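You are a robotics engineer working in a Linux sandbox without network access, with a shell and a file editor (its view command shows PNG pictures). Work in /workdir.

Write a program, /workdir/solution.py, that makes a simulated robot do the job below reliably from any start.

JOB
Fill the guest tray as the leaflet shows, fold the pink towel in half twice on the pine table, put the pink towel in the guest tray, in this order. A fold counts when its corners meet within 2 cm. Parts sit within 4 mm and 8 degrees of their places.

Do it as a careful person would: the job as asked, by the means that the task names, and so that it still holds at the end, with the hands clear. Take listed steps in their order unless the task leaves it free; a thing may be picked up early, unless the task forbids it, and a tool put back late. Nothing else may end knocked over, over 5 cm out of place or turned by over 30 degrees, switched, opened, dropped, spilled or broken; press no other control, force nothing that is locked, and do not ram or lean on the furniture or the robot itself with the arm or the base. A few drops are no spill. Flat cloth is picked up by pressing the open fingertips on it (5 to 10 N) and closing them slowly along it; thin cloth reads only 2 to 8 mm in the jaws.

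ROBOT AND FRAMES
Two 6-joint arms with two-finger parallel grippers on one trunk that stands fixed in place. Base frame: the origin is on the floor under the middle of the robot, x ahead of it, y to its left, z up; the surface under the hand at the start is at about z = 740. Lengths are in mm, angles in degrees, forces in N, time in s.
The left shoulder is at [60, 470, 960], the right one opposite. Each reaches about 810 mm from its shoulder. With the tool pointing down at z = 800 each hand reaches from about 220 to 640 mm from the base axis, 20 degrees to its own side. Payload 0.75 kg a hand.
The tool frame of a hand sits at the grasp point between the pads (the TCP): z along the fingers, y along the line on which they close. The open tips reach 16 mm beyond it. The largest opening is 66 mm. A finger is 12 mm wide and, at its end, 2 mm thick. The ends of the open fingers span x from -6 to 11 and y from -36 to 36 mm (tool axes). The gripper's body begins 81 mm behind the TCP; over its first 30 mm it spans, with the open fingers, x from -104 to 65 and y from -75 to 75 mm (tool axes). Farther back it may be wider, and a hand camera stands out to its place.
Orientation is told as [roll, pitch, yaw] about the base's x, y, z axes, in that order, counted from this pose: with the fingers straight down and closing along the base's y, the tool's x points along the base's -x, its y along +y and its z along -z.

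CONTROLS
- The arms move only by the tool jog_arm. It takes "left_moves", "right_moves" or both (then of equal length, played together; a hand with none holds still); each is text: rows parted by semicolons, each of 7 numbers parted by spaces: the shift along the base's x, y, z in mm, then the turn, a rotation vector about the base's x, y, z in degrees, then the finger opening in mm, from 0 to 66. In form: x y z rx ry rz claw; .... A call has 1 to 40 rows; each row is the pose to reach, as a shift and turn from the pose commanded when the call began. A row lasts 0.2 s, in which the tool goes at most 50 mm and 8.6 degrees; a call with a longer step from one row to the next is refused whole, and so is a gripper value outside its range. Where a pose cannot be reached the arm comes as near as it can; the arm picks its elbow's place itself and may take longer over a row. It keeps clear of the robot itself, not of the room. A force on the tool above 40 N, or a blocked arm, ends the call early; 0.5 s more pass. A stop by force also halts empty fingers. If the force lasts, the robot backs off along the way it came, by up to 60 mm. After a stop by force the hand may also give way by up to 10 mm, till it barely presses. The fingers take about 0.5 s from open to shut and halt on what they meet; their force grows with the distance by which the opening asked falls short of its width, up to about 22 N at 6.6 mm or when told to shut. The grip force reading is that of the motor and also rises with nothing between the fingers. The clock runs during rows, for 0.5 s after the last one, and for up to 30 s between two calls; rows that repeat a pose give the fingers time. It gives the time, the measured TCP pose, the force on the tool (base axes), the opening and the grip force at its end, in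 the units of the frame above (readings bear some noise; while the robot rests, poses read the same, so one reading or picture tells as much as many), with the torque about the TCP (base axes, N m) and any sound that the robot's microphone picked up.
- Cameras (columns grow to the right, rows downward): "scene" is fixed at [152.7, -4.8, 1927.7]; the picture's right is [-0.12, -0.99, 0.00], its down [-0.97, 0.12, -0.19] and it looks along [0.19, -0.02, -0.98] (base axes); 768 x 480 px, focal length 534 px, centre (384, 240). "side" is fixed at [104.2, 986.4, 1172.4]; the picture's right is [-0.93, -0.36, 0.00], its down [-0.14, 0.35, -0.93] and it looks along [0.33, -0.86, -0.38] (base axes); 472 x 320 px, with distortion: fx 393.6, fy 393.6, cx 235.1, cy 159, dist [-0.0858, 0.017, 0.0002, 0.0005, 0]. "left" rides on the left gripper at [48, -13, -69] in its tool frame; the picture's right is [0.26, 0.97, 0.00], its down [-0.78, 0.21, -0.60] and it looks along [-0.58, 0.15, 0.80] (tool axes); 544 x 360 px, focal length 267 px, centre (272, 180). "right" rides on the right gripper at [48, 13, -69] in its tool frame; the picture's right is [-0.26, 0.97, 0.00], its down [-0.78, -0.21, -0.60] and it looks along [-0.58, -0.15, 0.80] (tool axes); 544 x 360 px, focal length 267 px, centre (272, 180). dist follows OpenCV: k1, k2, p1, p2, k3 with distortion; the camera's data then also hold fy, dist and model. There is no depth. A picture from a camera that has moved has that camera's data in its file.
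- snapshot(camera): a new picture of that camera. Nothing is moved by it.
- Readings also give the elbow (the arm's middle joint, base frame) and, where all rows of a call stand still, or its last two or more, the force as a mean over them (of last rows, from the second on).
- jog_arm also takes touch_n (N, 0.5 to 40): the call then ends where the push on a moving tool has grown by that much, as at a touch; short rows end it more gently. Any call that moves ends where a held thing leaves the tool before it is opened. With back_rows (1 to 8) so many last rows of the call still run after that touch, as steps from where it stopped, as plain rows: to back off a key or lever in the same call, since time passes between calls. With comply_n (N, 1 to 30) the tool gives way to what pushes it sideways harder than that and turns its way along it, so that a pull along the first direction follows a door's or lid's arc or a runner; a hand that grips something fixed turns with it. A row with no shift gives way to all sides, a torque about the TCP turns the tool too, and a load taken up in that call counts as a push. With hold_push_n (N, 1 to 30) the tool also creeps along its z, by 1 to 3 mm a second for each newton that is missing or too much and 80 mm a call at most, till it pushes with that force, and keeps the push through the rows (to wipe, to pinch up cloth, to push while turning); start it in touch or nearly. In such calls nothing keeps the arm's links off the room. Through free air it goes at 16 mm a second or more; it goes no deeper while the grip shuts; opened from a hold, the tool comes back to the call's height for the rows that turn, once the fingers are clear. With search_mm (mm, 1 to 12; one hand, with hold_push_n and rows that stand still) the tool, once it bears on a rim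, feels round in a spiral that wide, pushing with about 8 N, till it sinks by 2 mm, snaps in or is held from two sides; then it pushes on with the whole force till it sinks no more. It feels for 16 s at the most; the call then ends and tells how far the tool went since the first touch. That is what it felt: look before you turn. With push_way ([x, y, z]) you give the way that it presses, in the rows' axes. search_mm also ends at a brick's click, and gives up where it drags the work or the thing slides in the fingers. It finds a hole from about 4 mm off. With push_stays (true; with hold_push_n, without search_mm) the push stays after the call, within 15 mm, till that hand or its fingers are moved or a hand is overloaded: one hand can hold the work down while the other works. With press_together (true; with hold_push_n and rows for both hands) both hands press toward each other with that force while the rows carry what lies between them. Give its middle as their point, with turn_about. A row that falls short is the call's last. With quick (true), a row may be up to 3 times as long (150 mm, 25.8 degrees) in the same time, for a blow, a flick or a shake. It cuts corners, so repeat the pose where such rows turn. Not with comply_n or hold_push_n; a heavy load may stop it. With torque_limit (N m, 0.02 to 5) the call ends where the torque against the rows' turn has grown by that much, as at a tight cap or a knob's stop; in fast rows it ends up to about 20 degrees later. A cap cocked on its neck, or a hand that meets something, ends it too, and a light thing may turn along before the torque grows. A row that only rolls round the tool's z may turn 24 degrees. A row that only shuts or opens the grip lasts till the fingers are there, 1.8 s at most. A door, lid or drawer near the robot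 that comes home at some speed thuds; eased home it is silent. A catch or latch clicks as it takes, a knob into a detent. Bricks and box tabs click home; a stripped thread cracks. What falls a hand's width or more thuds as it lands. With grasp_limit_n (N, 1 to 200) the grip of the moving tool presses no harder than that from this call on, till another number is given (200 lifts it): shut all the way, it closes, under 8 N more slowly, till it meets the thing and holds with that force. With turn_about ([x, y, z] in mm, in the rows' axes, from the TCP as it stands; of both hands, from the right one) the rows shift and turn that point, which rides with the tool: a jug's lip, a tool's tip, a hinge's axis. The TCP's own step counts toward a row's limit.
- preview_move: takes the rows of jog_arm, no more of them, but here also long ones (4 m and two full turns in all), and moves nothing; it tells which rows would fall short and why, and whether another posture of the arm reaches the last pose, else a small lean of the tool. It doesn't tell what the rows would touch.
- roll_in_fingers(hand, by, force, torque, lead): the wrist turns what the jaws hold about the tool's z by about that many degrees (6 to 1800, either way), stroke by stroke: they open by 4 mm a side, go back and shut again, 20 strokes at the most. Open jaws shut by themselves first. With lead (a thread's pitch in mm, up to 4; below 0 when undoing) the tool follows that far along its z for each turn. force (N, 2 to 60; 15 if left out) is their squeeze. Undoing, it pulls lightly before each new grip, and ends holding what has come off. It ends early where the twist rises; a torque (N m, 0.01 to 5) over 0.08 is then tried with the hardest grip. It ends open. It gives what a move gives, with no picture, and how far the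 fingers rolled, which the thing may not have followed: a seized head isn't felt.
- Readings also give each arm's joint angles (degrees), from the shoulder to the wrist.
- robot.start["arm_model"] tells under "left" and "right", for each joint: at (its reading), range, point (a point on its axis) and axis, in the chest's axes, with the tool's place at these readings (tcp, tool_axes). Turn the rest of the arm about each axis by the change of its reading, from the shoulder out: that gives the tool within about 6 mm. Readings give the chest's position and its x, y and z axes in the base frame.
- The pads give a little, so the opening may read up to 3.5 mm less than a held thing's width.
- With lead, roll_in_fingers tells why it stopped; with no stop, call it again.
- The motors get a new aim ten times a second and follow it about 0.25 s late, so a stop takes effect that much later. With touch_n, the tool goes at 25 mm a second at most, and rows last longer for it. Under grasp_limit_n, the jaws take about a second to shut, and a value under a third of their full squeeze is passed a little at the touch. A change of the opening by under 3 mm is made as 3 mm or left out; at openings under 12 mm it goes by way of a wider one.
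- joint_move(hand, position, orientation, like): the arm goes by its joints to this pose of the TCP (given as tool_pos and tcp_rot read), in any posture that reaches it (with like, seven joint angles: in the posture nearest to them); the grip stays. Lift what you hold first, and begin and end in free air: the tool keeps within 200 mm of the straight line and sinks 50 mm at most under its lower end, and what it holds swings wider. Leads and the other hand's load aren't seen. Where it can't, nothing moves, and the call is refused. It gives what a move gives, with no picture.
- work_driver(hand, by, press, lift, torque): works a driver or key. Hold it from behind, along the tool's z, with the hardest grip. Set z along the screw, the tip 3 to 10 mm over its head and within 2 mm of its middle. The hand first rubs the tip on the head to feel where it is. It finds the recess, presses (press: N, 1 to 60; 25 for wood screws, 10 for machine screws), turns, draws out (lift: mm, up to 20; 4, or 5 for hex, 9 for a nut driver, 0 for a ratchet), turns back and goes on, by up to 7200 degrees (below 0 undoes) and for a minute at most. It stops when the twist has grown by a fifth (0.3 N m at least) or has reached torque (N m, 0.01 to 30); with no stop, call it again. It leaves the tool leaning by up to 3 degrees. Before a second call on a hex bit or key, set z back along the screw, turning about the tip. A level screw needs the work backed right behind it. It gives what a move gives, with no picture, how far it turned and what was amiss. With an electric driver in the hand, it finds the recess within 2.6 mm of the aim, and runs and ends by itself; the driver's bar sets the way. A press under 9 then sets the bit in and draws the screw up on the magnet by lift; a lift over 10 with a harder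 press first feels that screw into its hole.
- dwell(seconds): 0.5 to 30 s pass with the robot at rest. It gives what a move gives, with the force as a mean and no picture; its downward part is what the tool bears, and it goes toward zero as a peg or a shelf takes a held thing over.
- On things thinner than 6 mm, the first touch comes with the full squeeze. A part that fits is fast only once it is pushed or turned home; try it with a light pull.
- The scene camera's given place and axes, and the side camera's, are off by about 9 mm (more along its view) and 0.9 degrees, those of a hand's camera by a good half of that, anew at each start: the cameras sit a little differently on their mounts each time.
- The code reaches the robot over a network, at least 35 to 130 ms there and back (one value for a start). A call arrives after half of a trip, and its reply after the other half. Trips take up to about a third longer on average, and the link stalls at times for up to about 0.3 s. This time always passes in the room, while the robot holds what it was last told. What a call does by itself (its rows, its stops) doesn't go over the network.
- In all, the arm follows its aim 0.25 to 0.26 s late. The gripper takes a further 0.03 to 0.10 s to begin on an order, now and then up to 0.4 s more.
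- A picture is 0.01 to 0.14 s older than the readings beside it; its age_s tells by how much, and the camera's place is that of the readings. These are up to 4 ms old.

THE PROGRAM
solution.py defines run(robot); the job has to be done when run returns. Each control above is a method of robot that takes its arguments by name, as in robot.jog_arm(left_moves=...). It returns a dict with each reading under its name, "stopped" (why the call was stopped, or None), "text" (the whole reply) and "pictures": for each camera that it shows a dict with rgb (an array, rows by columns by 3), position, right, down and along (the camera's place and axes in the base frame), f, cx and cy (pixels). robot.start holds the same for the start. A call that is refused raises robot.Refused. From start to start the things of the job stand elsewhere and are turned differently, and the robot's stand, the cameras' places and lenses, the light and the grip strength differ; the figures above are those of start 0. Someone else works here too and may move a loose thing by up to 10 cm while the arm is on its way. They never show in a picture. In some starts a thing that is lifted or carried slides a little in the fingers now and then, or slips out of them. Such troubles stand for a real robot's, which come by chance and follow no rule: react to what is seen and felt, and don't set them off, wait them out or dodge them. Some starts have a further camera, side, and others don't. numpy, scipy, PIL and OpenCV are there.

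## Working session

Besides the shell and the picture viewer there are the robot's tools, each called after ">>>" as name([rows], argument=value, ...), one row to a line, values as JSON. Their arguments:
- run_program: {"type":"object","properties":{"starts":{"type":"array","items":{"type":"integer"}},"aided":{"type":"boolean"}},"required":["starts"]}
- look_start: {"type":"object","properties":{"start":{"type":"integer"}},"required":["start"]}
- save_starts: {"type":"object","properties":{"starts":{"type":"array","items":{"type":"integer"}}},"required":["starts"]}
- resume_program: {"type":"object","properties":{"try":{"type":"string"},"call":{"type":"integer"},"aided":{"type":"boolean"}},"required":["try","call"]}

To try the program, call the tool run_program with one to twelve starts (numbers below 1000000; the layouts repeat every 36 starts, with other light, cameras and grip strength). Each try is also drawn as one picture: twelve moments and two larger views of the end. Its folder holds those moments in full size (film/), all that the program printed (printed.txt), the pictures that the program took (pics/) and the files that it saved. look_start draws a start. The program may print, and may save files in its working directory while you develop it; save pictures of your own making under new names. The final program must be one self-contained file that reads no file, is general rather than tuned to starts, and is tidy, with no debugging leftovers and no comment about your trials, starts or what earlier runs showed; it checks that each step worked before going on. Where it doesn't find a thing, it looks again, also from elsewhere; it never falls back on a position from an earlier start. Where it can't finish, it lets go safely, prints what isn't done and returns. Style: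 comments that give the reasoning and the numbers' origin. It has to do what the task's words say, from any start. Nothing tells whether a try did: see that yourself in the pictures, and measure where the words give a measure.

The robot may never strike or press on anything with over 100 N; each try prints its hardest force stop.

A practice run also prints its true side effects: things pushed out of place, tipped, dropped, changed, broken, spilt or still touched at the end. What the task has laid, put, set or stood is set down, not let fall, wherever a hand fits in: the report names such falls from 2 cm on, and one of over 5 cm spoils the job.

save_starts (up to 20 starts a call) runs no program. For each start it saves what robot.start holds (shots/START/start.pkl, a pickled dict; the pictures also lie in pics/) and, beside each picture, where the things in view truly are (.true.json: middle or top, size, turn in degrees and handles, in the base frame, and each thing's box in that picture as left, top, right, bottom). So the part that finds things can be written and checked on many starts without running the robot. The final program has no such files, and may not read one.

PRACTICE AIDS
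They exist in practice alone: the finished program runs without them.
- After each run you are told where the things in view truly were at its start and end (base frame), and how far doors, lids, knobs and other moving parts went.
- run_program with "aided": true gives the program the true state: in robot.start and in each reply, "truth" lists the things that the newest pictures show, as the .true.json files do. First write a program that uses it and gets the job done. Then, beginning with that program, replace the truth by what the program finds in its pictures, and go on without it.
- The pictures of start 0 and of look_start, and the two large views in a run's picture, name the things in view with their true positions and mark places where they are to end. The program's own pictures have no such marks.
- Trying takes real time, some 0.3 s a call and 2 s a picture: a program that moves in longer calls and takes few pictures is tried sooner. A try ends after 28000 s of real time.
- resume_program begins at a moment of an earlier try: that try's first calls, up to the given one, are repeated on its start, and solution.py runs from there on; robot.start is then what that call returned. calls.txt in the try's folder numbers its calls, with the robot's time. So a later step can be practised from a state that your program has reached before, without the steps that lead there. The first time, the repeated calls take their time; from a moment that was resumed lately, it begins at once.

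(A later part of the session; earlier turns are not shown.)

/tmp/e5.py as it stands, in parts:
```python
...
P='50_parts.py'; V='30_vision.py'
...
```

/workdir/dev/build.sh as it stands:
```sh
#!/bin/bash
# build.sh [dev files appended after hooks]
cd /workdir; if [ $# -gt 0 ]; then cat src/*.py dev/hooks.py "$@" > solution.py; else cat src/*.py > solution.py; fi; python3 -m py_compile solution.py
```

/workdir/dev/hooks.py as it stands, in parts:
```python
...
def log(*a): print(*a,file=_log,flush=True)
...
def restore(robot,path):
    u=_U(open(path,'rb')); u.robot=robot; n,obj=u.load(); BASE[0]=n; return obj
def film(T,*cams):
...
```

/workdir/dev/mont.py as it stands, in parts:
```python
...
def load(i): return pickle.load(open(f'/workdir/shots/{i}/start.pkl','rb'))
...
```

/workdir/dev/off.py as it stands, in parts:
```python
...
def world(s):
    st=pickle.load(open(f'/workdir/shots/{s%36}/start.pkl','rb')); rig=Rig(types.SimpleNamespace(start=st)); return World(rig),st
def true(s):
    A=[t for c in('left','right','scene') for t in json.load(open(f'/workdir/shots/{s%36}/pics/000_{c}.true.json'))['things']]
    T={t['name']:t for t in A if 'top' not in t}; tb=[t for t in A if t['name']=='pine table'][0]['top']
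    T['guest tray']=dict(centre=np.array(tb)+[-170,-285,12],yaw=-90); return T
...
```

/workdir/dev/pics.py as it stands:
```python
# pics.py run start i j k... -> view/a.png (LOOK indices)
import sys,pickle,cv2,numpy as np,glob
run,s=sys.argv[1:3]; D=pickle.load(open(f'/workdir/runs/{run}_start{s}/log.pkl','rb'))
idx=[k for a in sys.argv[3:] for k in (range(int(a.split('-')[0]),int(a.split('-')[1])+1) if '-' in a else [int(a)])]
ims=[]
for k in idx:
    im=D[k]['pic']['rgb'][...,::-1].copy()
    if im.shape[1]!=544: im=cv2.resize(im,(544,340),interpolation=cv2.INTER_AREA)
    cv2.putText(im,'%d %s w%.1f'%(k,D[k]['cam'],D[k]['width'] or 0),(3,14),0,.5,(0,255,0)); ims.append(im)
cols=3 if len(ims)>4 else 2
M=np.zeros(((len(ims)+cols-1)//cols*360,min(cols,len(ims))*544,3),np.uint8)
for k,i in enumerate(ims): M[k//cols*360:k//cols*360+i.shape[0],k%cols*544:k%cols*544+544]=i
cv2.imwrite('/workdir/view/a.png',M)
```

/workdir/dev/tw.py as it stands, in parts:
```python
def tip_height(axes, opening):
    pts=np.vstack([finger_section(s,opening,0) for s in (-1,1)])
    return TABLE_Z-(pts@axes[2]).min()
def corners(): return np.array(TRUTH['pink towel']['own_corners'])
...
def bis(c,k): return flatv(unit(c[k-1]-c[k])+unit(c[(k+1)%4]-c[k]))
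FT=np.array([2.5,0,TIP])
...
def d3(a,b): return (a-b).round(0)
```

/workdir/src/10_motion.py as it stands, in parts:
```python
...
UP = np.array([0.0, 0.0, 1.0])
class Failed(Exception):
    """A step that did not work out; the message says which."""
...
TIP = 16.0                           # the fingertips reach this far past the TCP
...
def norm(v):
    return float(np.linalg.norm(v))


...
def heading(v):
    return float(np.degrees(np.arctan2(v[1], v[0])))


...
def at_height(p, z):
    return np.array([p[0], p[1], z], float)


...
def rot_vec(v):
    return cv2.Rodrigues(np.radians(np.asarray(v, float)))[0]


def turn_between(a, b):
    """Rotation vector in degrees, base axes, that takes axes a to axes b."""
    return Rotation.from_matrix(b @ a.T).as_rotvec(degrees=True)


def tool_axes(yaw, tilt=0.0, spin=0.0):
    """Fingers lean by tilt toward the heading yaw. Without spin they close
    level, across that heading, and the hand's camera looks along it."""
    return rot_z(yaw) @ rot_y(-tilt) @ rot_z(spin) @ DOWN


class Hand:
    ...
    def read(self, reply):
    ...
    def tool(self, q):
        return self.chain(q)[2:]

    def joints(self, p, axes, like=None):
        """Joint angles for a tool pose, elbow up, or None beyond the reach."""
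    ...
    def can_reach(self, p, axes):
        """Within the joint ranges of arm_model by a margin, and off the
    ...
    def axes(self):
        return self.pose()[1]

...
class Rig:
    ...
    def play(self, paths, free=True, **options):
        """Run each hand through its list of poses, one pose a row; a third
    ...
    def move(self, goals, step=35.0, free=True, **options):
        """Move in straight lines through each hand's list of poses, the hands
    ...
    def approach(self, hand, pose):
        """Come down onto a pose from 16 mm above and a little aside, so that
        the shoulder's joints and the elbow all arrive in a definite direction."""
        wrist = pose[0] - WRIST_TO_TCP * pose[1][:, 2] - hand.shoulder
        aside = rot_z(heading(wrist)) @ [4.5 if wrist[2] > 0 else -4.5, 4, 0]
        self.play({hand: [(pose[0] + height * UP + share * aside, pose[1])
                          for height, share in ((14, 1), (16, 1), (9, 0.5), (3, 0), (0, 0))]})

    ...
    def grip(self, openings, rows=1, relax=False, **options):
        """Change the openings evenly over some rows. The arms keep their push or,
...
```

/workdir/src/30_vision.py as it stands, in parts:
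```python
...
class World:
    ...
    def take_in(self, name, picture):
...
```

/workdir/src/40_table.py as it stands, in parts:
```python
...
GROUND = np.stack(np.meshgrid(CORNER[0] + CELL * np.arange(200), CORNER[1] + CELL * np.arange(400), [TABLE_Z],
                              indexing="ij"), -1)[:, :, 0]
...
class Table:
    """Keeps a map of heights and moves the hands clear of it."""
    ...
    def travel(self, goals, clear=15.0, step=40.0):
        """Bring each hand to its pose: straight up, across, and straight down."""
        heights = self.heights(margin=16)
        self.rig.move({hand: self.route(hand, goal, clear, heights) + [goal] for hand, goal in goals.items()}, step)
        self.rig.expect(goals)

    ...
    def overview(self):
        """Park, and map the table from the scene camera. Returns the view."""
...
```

View /workdir/view/a.png

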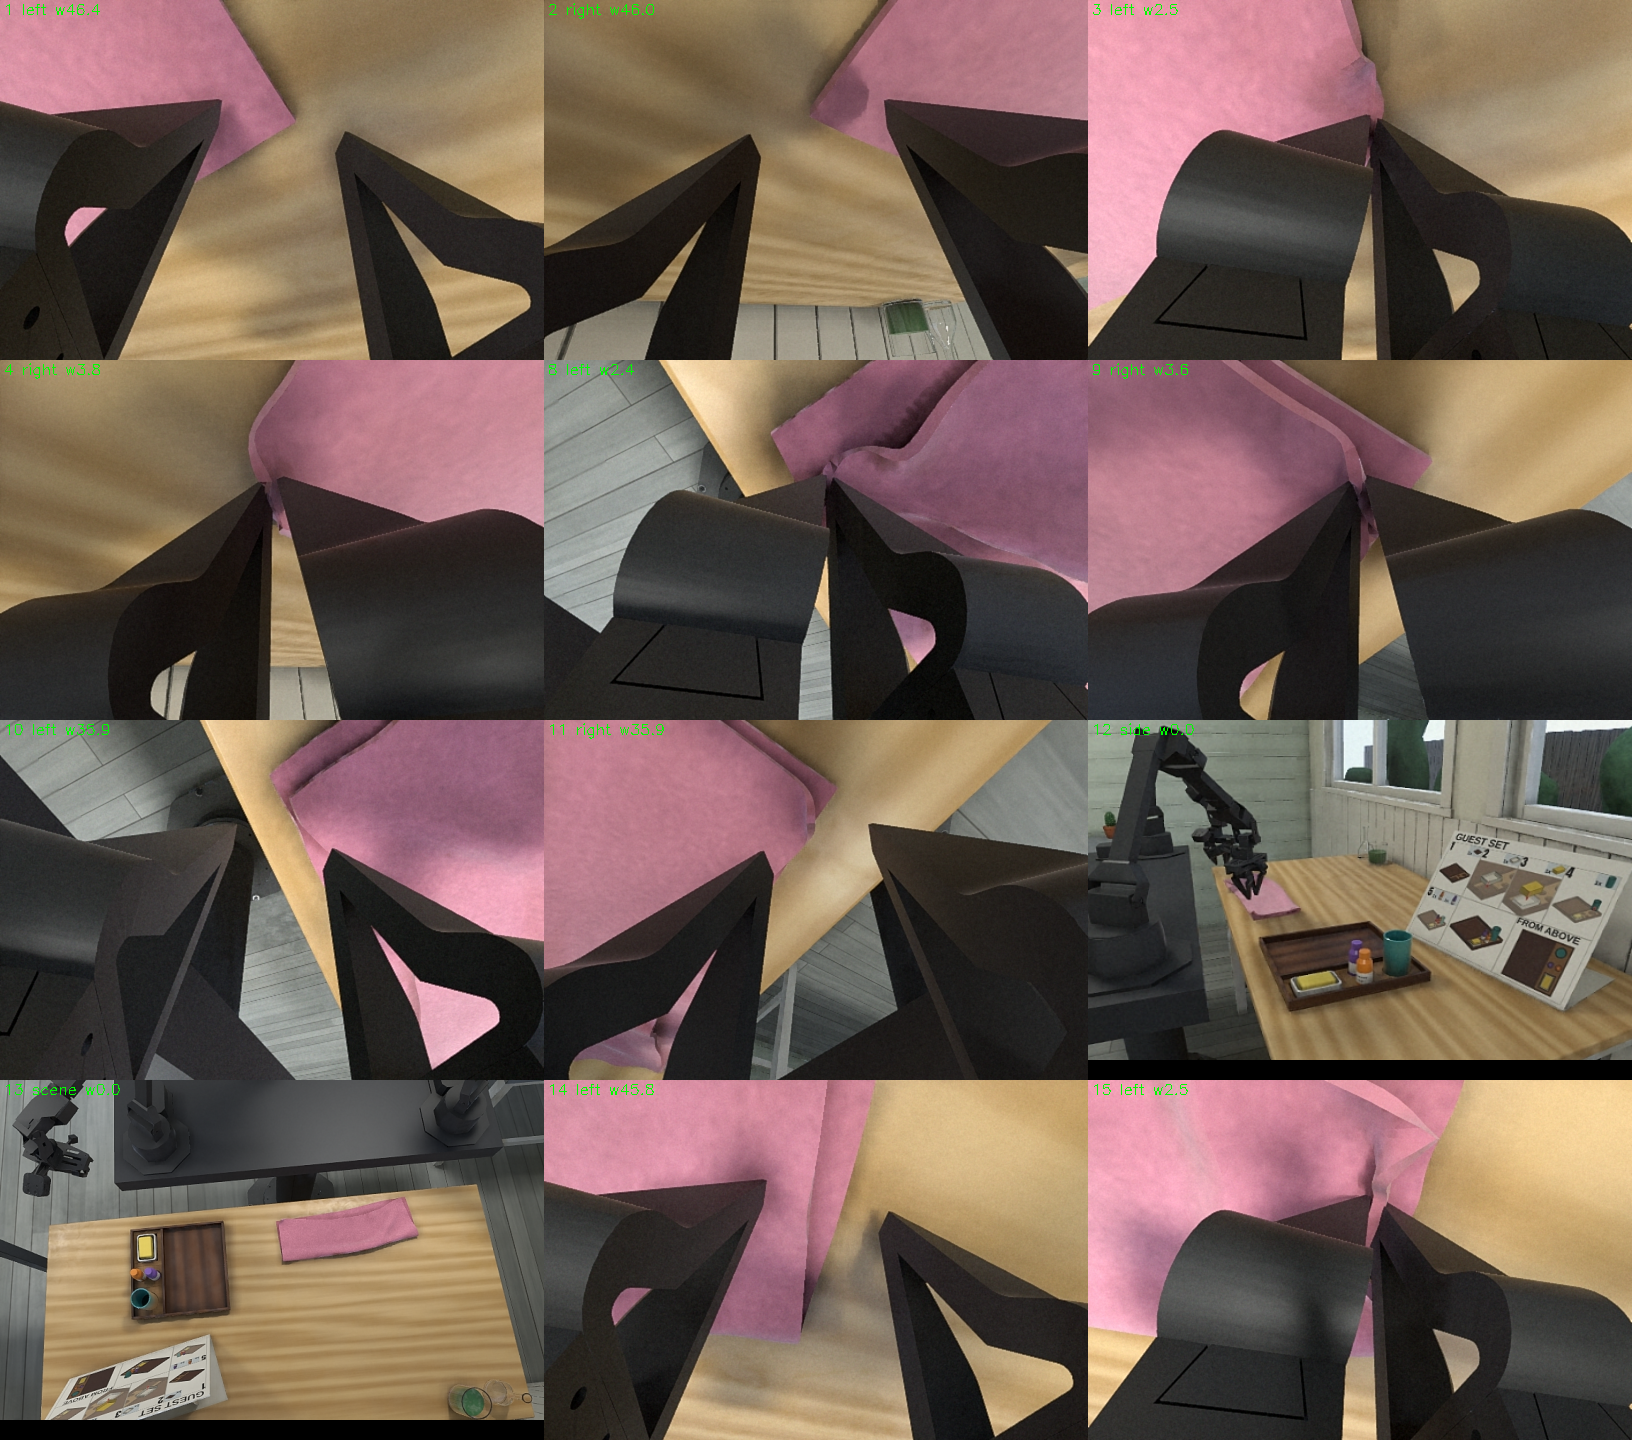

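```bash
cd /workdir; cat >> dev/tw.py <<'E'
def tipat(a,spot,u,w,z=0):
    """TCP such that the OUTER fingertip is at spot, on the table"""
    side=-np.sign(a[:,1]@u); f=np.array([2.5,side*w/2,TIP])
    return at_height(spot-a@f,tip_height(a,w)+z)
def paxes(hand,spot,u,lean,w=30):
    best=[]
    for sgn in (1,-1):
        for tilt in range(-40,41,2):
            a=rot_vec(lean*np.cross(u,UP))@tool_axes(heading(u)+90*sgn,tilt); p=tipat(a,spot,u,w)
            if hand.can_reach(p,a) and hand.can_reach(p+40*UP,a): best.append((abs(tilt)+.1*abs(hand.joints(p,a)[5]),a))
    if not best: raise Failed('no reach')
    return min(best,key=lambda b:b[0])[1]
def pinch2(T,goals,s,W,lean,still,press=3,slide=0,cams=(),n=6):
    """goals hand:(edge point,inward). inner tip s inside the edge; slide: extra travel inward of whole hand before closing"""
    rig=T.rig; P={}; cl=np.cos(np.radians(lean))
    for h,(e,u) in goals.items():
        o=e+u*(s-W*cl-slide); a=paxes(h,o,u,lean,W); P[h]=(o,u,a)
    T.travel({h:(tipat(a,o,u,W,40),a,W) for h,(o,u,a) in P.items()},20)
    for h,(o,u,a) in P.items(): rig.approach(h,(tipat(a,o,u,W,12),a))
    rig.move({h:[(tipat(a,o,u,W,-press),a)]+[(tipat(a,o+u*slide,u,W,-press),a)]*(slide>0) for h,(o,u,a) in P.items()},5,free=False)
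    log(' down',[h.place-tipat(a,o+u*slide,u,W) for h,(o,u,a) in P.items()])
    if cams: film(T,*cams)
    rig.play({h:[(tipat(a,o+u*(slide+still*(W-w)*cl),u,w,-press),a,w) for w in [*np.linspace(W,0,n+1)[1:],0]] for h,(o,u,a) in P.items()},False)
    return P
def rel(h,c,u):
    """corner from the fingertips: inward, sideways, up"""
    d=c-(h.place+h.axes@FT); return np.array([d@u,d@np.cross(UP,u),d[2]]).round()
E
cat > dev/exp8.py <<'E'
@guarded
def run(robot):
    T=restore(robot,'/workdir/runs/020_start3/ck_flat.pkl'); T.side=True; rig=T.rig; L,R=rig.hands; rig.short=[]
    c0=film(T,'scene'); T.towel=T.towel&False; K={R:1,L:2}; U={h:bis(c0,k) for h,k in K.items()}
    for v in [(15,34,0,1,3,0),(15,34,8,1,3,0),(10,28,8,1,3,0),(20,40,8,.5,3,0),(18,30,20,1,3,0),(32,24,35,0.3,2,22),(26,24,20,0.3,2,14),(25,46,8,1,3,0),(15,34,8,1,3,0)]:
        c=corners(); log('VAR',v,'start',[d3(c[k],c0[k]) for k in K.values()])
        try: P=pinch2(T,{h:(c[k],U[h]) for h,k in K.items()},*v,cams=('left',) if v[-1] else ())
        except Failed as e: log(e); continue
        c=corners(); log(' closed',[(h.width,rel(h,c[k],U[h])) for h,k in K.items()])
        rig.move({h:[(h.place+60*UP+[-40,0,0],h.axes)] for h in K},20,free=False); film(T,'left')
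        c=corners(); log(' lifted',[(h.width,rel(h,c[k],U[h])) for h,k in K.items()])
        rig.move({h:[(tipat(P[h][2],c0[k]+5*U[h],U[h],0,z),P[h][2]) for z in (20,5)] for h,k in K.items()},15,free=False)
        c=corners(); log(' laid',[(h.width,rel(h,c[k],U[h])) for h,k in K.items()])
        tips={h:h.place+h.axes@FT for h in K}
        rig.grip({h:30 for h in K},2); rig.move({h:[(h.place+45*UP-15*U[h],h.axes)] for h in K},15)
        c=corners(); log(' released',[np.array([(c[k]-tips[h])@U[h],(c[k]-tips[h])@np.cross(UP,U[h]),c[k][2]-743]).round() for h,k in K.items()],'len %.0f'%norm(c[1]-c[2]),'near',c[[0,3]].tolist())
    film(T,'left','right')
    for yaw,tilt,z in ((0,0,757),(90,0,757),(180,0,757),(0,20,757),(0,40,757),(0,0,800),(0,40,800),(0,40,850)):
        p0,a0=L.tool(L.command); a=tool_axes(yaw if yaw<180 else -150,tilt); rv=turn_between(a0,a)
        rows=[(np.array([330,100,900])-p0,rv)]+[(np.array([x,100,z])-p0,rv) for x in (330,150)]
        r=robot.preview_move(left_moves='; '.join(' '.join('%.1f'%v for v in (*p,*v,40)) for p,v in rows)); log(yaw,tilt,z,r['text'][:400])
E
dev/build.sh dev/tw.py dev/exp8.py
```

```text
(no output)
```

>>> resume_program(try="020_start3", call=381, aided=true)

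```text
start 3: the program ran to its end; ended at 652 s after 92 calls; force stops 0; side effects: none; picture: runs/022_start3/film.png
truly, at the start (base frame, mm): soap dish middle [626.0, 257.0, 750.0], turned 169.0 degrees; guest soap middle [342.0, 129.0, 752.0], turned 140.0 degrees; tumbler middle [400.0, 285.0, 784.0], turned -171.0 degrees; guest lotion middle [578.0, 171.0, 780.0], turned 19.0 degrees; guest shampoo middle [442.0, 390.0, 780.0], turned 36.0 degrees; pink towel middle [508.0, -75.0, 761.0], its own corners [[404.0, -126.0, 743.0], [497.0, -150.0, 748.0], [650.0, -168.0, 743.0], [432.0, -102.0, 803.0]], 28% lying open; pine table top [615.0, -150.0, 740.0], turned -90.0 degrees; guest tray top [445.0, -388.0, 745.0], turned -90.0 degrees
truly, at the end (base frame, mm): soap dish middle [369.0, -532.0, 755.0], turned 90.0 degrees; guest soap middle [369.0, -534.0, 761.0], turned 91.0 degrees; tumbler middle [536.0, -530.0, 789.0], turned 93.0 degrees; guest lotion middle [458.0, -510.0, 784.0], turned 30.0 degrees; guest shampoo middle [457.0, -552.0, 784.0], turned -59.0 degrees; pink towel middle [451.0, 112.0, 743.0], its own corners [[342.0, -119.0, 743.0], [606.0, -87.0, 747.0], [561.0, 330.0, 756.0], [298.0, 312.0, 750.0]], 99% lying open; pine table top [615.0, -150.0, 740.0], turned -90.0 degrees; guest tray top [445.0, -388.0, 745.0], turned -90.0 degrees; jar candle middle [905.0, 350.0, 785.0], turned -70.0 degrees; bud vase middle [895.0, 450.0, 815.0], turned -90.0 degrees; guest tray middle [445.0, -435.0, 752.0], turned -90.0 degrees
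```

```bash
cd /workdir; cat > dev/last.sh <<'E'
#!/bin/bash
cd /workdir; d=$(ls runs | sort | tail -1); echo $d; grep -v "^FILM\|^LOOK\|^   fit" runs/$d/log.txt | sed 's/  */ /g; s/array//g; s/\.\([],]\)/\1/g; s/\[ /[/g' | cut -c1-${W:-260}
E
chmod +x dev/last.sh; dev/last.sh
```

```text
022_start3
VAR (15, 34, 0, 1, 3, 0) start [([0, 0, 0]), ([0, 0, 0])]
 down [([3.8, -0.5, 5.5]), ([1.9, -1.4, 1.9])]
 closed [(0.2, ([-4, 1, -7])), (0.2, ([3, 2, -2]))]
 lifted [(0.1, ([-42, -26, -66])), (0.0, ([-37, 36, -59]))]
 laid [(0.1, ([-3, -4, -6])), (0.0, ([-5, 7, -3]))]
 released [([-1, -3, 0]), ([-5, 7, 0])] len 431 near [[321.0, -122.0, 743.0], [280.0, 300.0, 750.0]]
VAR (15, 34, 8, 1, 3, 0) start [([-1, 3, 0]), ([6, -3, 0])]
 down [([2.4, -0. , 3.3]), ([0.8, -1.3, -1.3])]
 closed [(0.0, ([-2, -2, -7])), (3.1, ([5, 0, 1]))]
 lifted [(0.0, ([-42, -35, -64])), (3.1, ([5, -1, 2]))]
 laid [(0.0, ([0, -18, -2])), (3.1, ([5, -1, 2]))]
 released [([0, -17, 2]), ([-11, -0, 5])] len 429 near [[330.0, -126.0, 743.0], [282.0, 303.0, 750.0]]
VAR (10, 28, 8, 1, 3, 0) start [([7, 16, 2]), ([4, 6, 5])]
 down [([3.9, 0.5, 3.3]), ([0.3, -1.4, -1.3])]
 closed [(0.2, ([2, 3, -8])), (0.0, ([5, -2, -2]))]
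 lifted [(0.1, ([-39, -26, -62])), (0.0, ([-33, 32, -56]))]
 laid [(0.1, ([-1, -20, -3])), (0.0, ([-14, 1, -0]))]
 released [([0, -18, 2]), ([-21, 1, 3])] len 434 near [[331.0, -125.0, 743.0], [284.0, 305.0, 750.0]]
VAR (20, 40, 8, 0.5, 3, 0) start [([8, 16, 2]), ([11, 12, 3])]
 down [([2. , 0.4, 3.5]), ([0.9, -0.2, -1.5])]
 closed [(3.2, ([3, 1, 1])), (3.0, ([4, 1, 3]))]
 lifted [(2.8, ([3, 1, 0])), (2.9, ([5, 0, 2]))]
 laid [(2.8, ([2, 1, 1])), (2.9, ([4, 0, 3]))]
 released [([-9, -15, 3]), ([-17, 15, 11])] len 422 near [[343.0, -119.0, 743.0], [298.0, 312.0, 750.0]]
VAR (18, 30, 20, 1, 3, 0) start [([11, 12, 3]), ([21, -3, 11])]
 down [([3.3, 2.1, 3.4]), ([0.8, -0.6, -1.3])]
 closed [(2.2, ([3, 4, -0])), (2.5, ([2, -3, 9]))]
 lifted [(2.2, ([4, 5, -1])), (2.5, ([2, -3, 9]))]
 laid [(2.2, ([3, 4, -1])), (2.5, ([2, -3, 9]))]
 released [([-13, -13, 3]), ([-15, 17, 11])] len 421 near [[343.0, -119.0, 743.0], [298.0, 312.0, 750.0]]
VAR (32, 24, 35, 0.3, 2, 22) start [([13, 11, 3]), ([21, -5, 11])]
no reach
VAR (26, 24, 20, 0.3, 2, 14) start [([13, 11, 3]), ([21, -5, 11])]
 down [([6. , -2.8, 3.6]), ([0.4, 1.2, -1.2])]
 closed [(2.5, ([2, 2, 4])), (3.4, ([-1, 4, 18]))]
 lifted [(2.4, ([2, 3, 3])), (3.4, ([-1, 4, 17]))]
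 laid [(2.4, ([1, 2, 3])), (3.2, ([-2, 3, 18]))]
 released [([-12, -22, 3]), ([-19, 11, 12])] len 420 near [[343.0, -119.0, 743.0], [298.0, 312.0, 750.0]]
VAR (25, 46, 8, 1, 3, 0) start [([17, 18, 3]), ([17, 0, 12])]
 down [([3.6, 0.4, 3.4]), ([-1.1, 0. , -1.4])]
 closed [(2.5, ([2, 3, 3])), (3.8, ([3, 1, 18]))]
 lifted [(2.5, ([2, 4, 2])), (3.8, ([3, 1, 17]))]
 laid [(2.5, ([2, 3, 2])), (4.4, ([2, -1, 18]))]
 released [([-14, -7, 7]), ([-16, 13, 7])] len 424 near [[342.0, -119.0, 743.0], [298.0, 312.0, 750.0]]
VAR (15, 34, 8, 1, 3, 0) start [([8, 8, 7]), ([18, -5, 7])]
 down [([2. , 0.7, 3.5]), ([0.9, -3.5, -1.4])]
 closed [(2.8, ([3, 2, 3])), (3.4, ([4, -4, 8]))]
 lifted [(2.8, ([3, 2, 2])), (3.4, ([4, -4, 7]))]
 laid [(2.9, ([2, 2, 2])), (3.4, ([3, -4, 8]))]
 released [([-11, -15, 4]), ([-15, 16, 13])] len 420 near [[342.0, -119.0, 743.0], [298.0, 312.0, 750.0]]
0 0 757 left hand would fall short: row 3 (row 3: the arm would meet the robot's body; short by 92.0 mm and 0.0 degrees; no clear posture reaches the last pose from here)
90 0 757 left hand would fall short: row 3 (row 3: the arm would meet the robot's body; short by 104.0 mm and 0.0 degrees; no clear posture reaches the last pose from here)
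180 0 757 left hand would fall short: row 3 (row 3: the arm would meet the robot's body; short by 81.0 mm and 0.0 degrees; no clear posture reaches the last pose from here)
0 20 757 left hand would fall short: row 3 (row 3: the arm would meet the robot's body; short by 118.0 mm and 0.0 degrees; no clear posture reaches the last pose from here)
0 40 757 left hand would fall short: row 3 (row 3: the arm would meet the robot's body; short by 137.0 mm and 0.0 degrees; no clear posture reaches the last pose from here)
0 0 800 left hand would fall short: row 3 (row 3: the arm would meet the robot's body; short by 48.0 mm and 0.0 degrees; no clear posture reaches the last pose from here)
0 40 800 left hand would fall short: row 3 (row 3: the arm would meet the robot's body; short by 133.0 mm and 0.0 degrees; no clear posture reaches the last pose from here)
0 40 850 left hand would fall short: row 3 (row 3: the arm would meet the robot's body; short by 31.0 mm and 0.0 degrees; no clear posture reaches the last pose from here)
```

```bash
cd /workdir; python3 dev/pics.py 022 3 2 4 5 6 7 8 9 11 12; ls runs/022_start3/film runs/022_start3/pics | head -40
```

```text
runs/022_start3/film:
00_512s.png
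01_512s.png
02_512s.png
03_512s.png
04_539s.png
05_539s.png
06_578s.png
07_578s.png
08_609s.png
09_641s.png
10_641s.png
11_652s.png

runs/022_start3/pics:
428_scene.json
428_scene.png
429_scene.json
429_scene.png
436_left.json
436_left.png
447_left.json
447_left.png
457_left.json
457_left.png
468_left.json
468_left.png
478_left.json
478_left.png
486_left.json
486_left.png
490_left.json
490_left.png
500_left.json
500_left.png
511_left.json
511_left.png
515_left.json
515_left.png
516_right.jsonTraceback (most recent call last):
  File "/workdir/dev/pics.py", line 7, in <module>
    im=D[k]['pic']['rgb'][...,::-1].copy()
       ~^^^
IndexError: list index out of range
```

View /workdir/view/a.png

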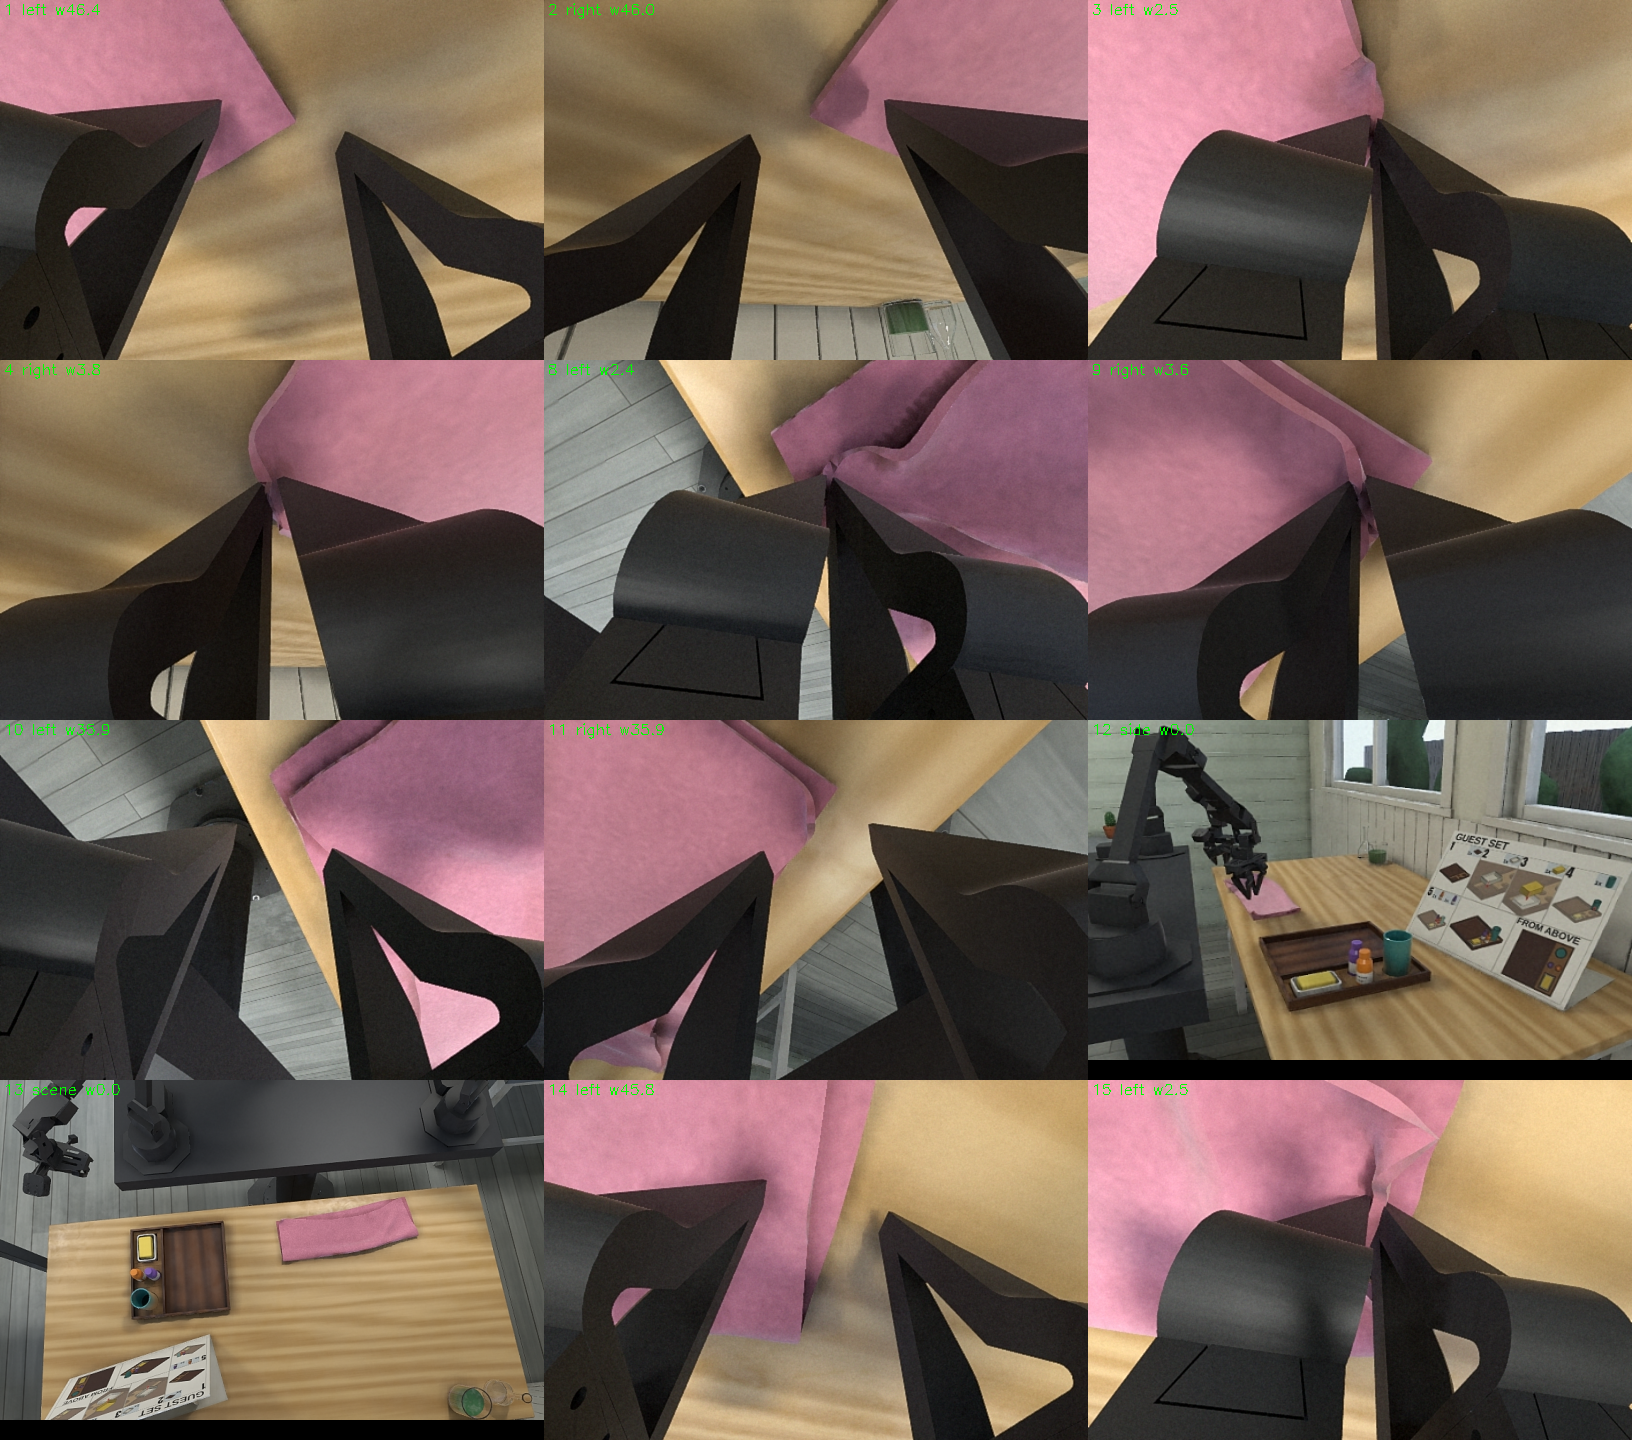

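View /workdir/runs/022_start3/film.png

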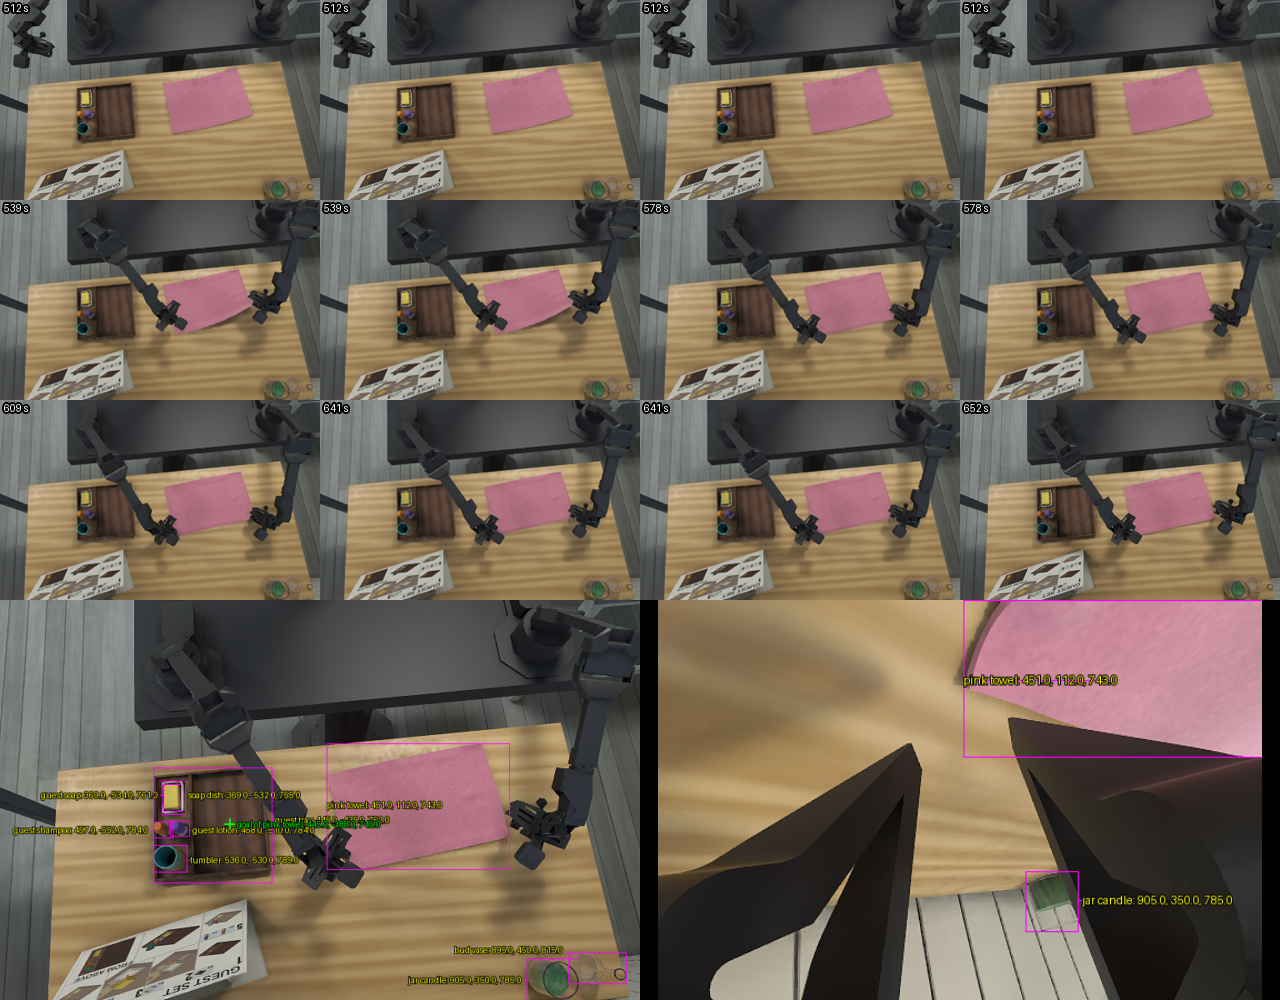

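```bash
cd /workdir; cat dev/off.py; cat dev/leaf.py | head -30; sed -i 's/^import sys,pickle,cv2/import os; os.system("rm -f \/workdir\/view\/a.png")\nimport sys,pickle,cv2/' dev/pics.py
```

```text
# offline helpers: exec this
import glob,pickle,json,sys,types,time
exec(''.join(open(f).read() for f in sorted(glob.glob('/workdir/src/*.py'))))
np.set_printoptions(linewidth=220,suppress=True,precision=2)
def world(s):
    st=pickle.load(open(f'/workdir/shots/{s%36}/start.pkl','rb')); rig=Rig(types.SimpleNamespace(start=st)); return World(rig),st
def true(s):
    A=[t for c in('left','right','scene') for t in json.load(open(f'/workdir/shots/{s%36}/pics/000_{c}.true.json'))['things']]
    T={t['name']:t for t in A if 'top' not in t}; tb=[t for t in A if t['name']=='pine table'][0]['top']
    T['guest tray']=dict(centre=np.array(tb)+[-170,-285,12],yaw=-90); return T
def draw(view,L,im=None,k=2):
    if im is None: im=cv2.resize(view.rgb,None,fx=k,fy=k,interpolation=cv2.INTER_CUBIC)
    for u,g,s in zip(L['uv'],L['good'],L['shown']):
        cv2.circle(im,tuple(np.int32((u+.5)*k*4-2)),4,(0,255,0) if g else (255,0,0) if s else (0,0,255),-1,cv2.LINE_AA,2)
    return im
def save(f,ims,cols):
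    H=max(i.shape[0] for i in ims);W=max(i.shape[1] for i in ims); M=np.zeros(((len(ims)+cols-1)//cols*H,cols*W,3),np.uint8)
    for k,i in enumerate(ims): M[k//cols*H:k//cols*H+i.shape[0],k%cols*W:k%cols*W+i.shape[1]]=i
    cv2.imwrite(f,M[...,::-1])
import numpy as np, cv2, pickle, json
from scipy.spatial.transform import Rotation as Rot
exec(open('dev/vis.py').read())
tiles=[]
for s in range(36):
    st=pickle.load(open(f'shots/{s}/start.pkl','rb')); cam=Cam(st['pictures']['scene'])
    T=json.load(open(f'shots/{s}/pics/000_scene.true.json'))['things']
    tray=[t for t in T if t['name']=='guest tray' and 'top' in t][0]['top']
    lf=[t for t in T if t['name']=='leaflet']
    x=tray[0]+190; y=tray[1]-47
    # front face approximated by a plane leaning back
    a=np.linspace(300,-260,420); b=np.linspace(290,0,218)
    X=np.stack(np.broadcast_arrays(x+b[:,None]*.34,y+a[None]*1,740+b[:,None]*.94),-1)
    uv=cam.px(X).astype(np.float32); im=cv2.remap(cam.rgb,uv[...,0],uv[...,1],cv2.INTER_CUBIC)
    cv2.putText(im,str(s),(2,15),0,.6,(255,0,0),2); tiles.append(im)
for k in range(2):
    t=tiles[k*18:k*18+18]+[0*tiles[0]]*2
    cv2.imwrite(f'view/leaf{k}.png',np.vstack([np.hstack(t[i*4:i*4+4]) for i in range(5)])[...,::-1])
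```

```bash
cd /workdir; cat > dev/t23.py <<'E'
exec(open('dev/off.py').read())
for s in range(36):
    st=pickle.load(open(f'/workdir/shots/{s}/start.pkl','rb')); T=Table(types.SimpleNamespace(start=st)); T.park=lambda *a:None
    T.world.look=lambda n:T.world.take_in(n,st['pictures'][n])
    v=T.overview(); tr=true(s)['guest tray']['centre']; P=GROUND[T.leaflet]
    f=lambda y:int(P[P[:,1]>y][:,0].min()) if (P[:,1]>y).any() else None
    print(s,'edge',int(tr[0]-180),int(np.percentile(GROUND[T.top][:,0],.5)),'trayL',int(tr[1]+146),'leaf minx y>-120,-80,-40,0,40',f(-120),f(-80),f(-40),f(0),f(40))
E
python3 dev/t23.py
```

```text
0 edge 215 196 trayL -189 leaf minx y>-120,-80,-40,0,40 None None None None None
1 edge 265 260 trayL -239 leaf minx y>-120,-80,-40,0,40 796 None None None None
2 edge 215 200 trayL -189 leaf minx y>-120,-80,-40,0,40 648 None None None None
3 edge 265 248 trayL -289 leaf minx y>-120,-80,-40,0,40 None None None None None
4 edge 215 208 trayL -139 leaf minx y>-120,-80,-40,0,40 608 692 None None None
5 edge 265 260 trayL -139 leaf minx y>-120,-80,-40,0,40 704 None None None None
6 edge 215 196 trayL -139 leaf minx y>-120,-80,-40,0,40 632 636 None None None
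7 edge 215 200 trayL -89 leaf minx y>-120,-80,-40,0,40 596 596 None None None
8 edge 215 220 trayL -289 leaf minx y>-120,-80,-40,0,40 None None None None None
9 edge 265 252 trayL -239 leaf minx y>-120,-80,-40,0,40 692 716 None None None
10 edge 215 220 trayL -139 leaf minx y>-120,-80,-40,0,40 692 None None None None
11 edge 215 208 trayL -189 leaf minx y>-120,-80,-40,0,40 704 704 832 None None
12 edge 215 216 trayL -139 leaf minx y>-120,-80,-40,0,40 620 720 None None None
13 edge 265 232 trayL -239 leaf minx y>-120,-80,-40,0,40 None None None None None
14 edge 215 200 trayL -189 leaf minx y>-120,-80,-40,0,40 664 668 676 None None
15 edge 215 204 trayL -189 leaf minx y>-120,-80,-40,0,40 616 None None None None
16 edge 265 240 trayL -239 leaf minx y>-120,-80,-40,0,40 756 None None None None
17 edge 265 244 trayL -239 leaf minx y>-120,-80,-40,0,40 None None None None None
18 edge 265 228 trayL -239 leaf minx y>-120,-80,-40,0,40 None None None None None
19 edge 215 204 trayL -139 leaf minx y>-120,-80,-40,0,40 664 688 None None None
20 edge 265 244 trayL -139 leaf minx y>-120,-80,-40,0,40 672 None None None None
21 edge 215 224 trayL -189 leaf minx y>-120,-80,-40,0,40 None None None None None
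22 edge 215 208 trayL -189 leaf minx y>-120,-80,-40,0,40 604 688 None None None
23 edge 215 208 trayL -139 leaf minx y>-120,-80,-40,0,40 664 680 692 None None
24 edge 215 180 trayL -139 leaf minx y>-120,-80,-40,0,40 620 628 640 656 None
25 edge 265 240 trayL -239 leaf minx y>-120,-80,-40,0,40 None None None None None
26 edge 265 256 trayL -139 leaf minx y>-120,-80,-40,0,40 764 764 764 None None
27 edge 215 200 trayL -189 leaf minx y>-120,-80,-40,0,40 568 676 None None None
28 edge 265 244 trayL -139 leaf minx y>-120,-80,-40,0,40 680 684 None None None
29 edge 265 264 trayL -239 leaf minx y>-120,-80,-40,0,40 756 None None None None
30 edge 215 192 trayL -189 leaf minx y>-120,-80,-40,0,40 None None None None None
31 edge 215 200 trayL -189 leaf minx y>-120,-80,-40,0,40 None None None None None
32 edge 265 248 trayL -139 leaf minx y>-120,-80,-40,0,40 None None None None None
33 edge 265 252 trayL -189 leaf minx y>-120,-80,-40,0,40 None None None None None
34 edge 215 204 trayL -189 leaf minx y>-120,-80,-40,0,40 632 None None None None
35 edge 265 248 trayL -139 leaf minx y>-120,-80,-40,0,40 None None None None None
```

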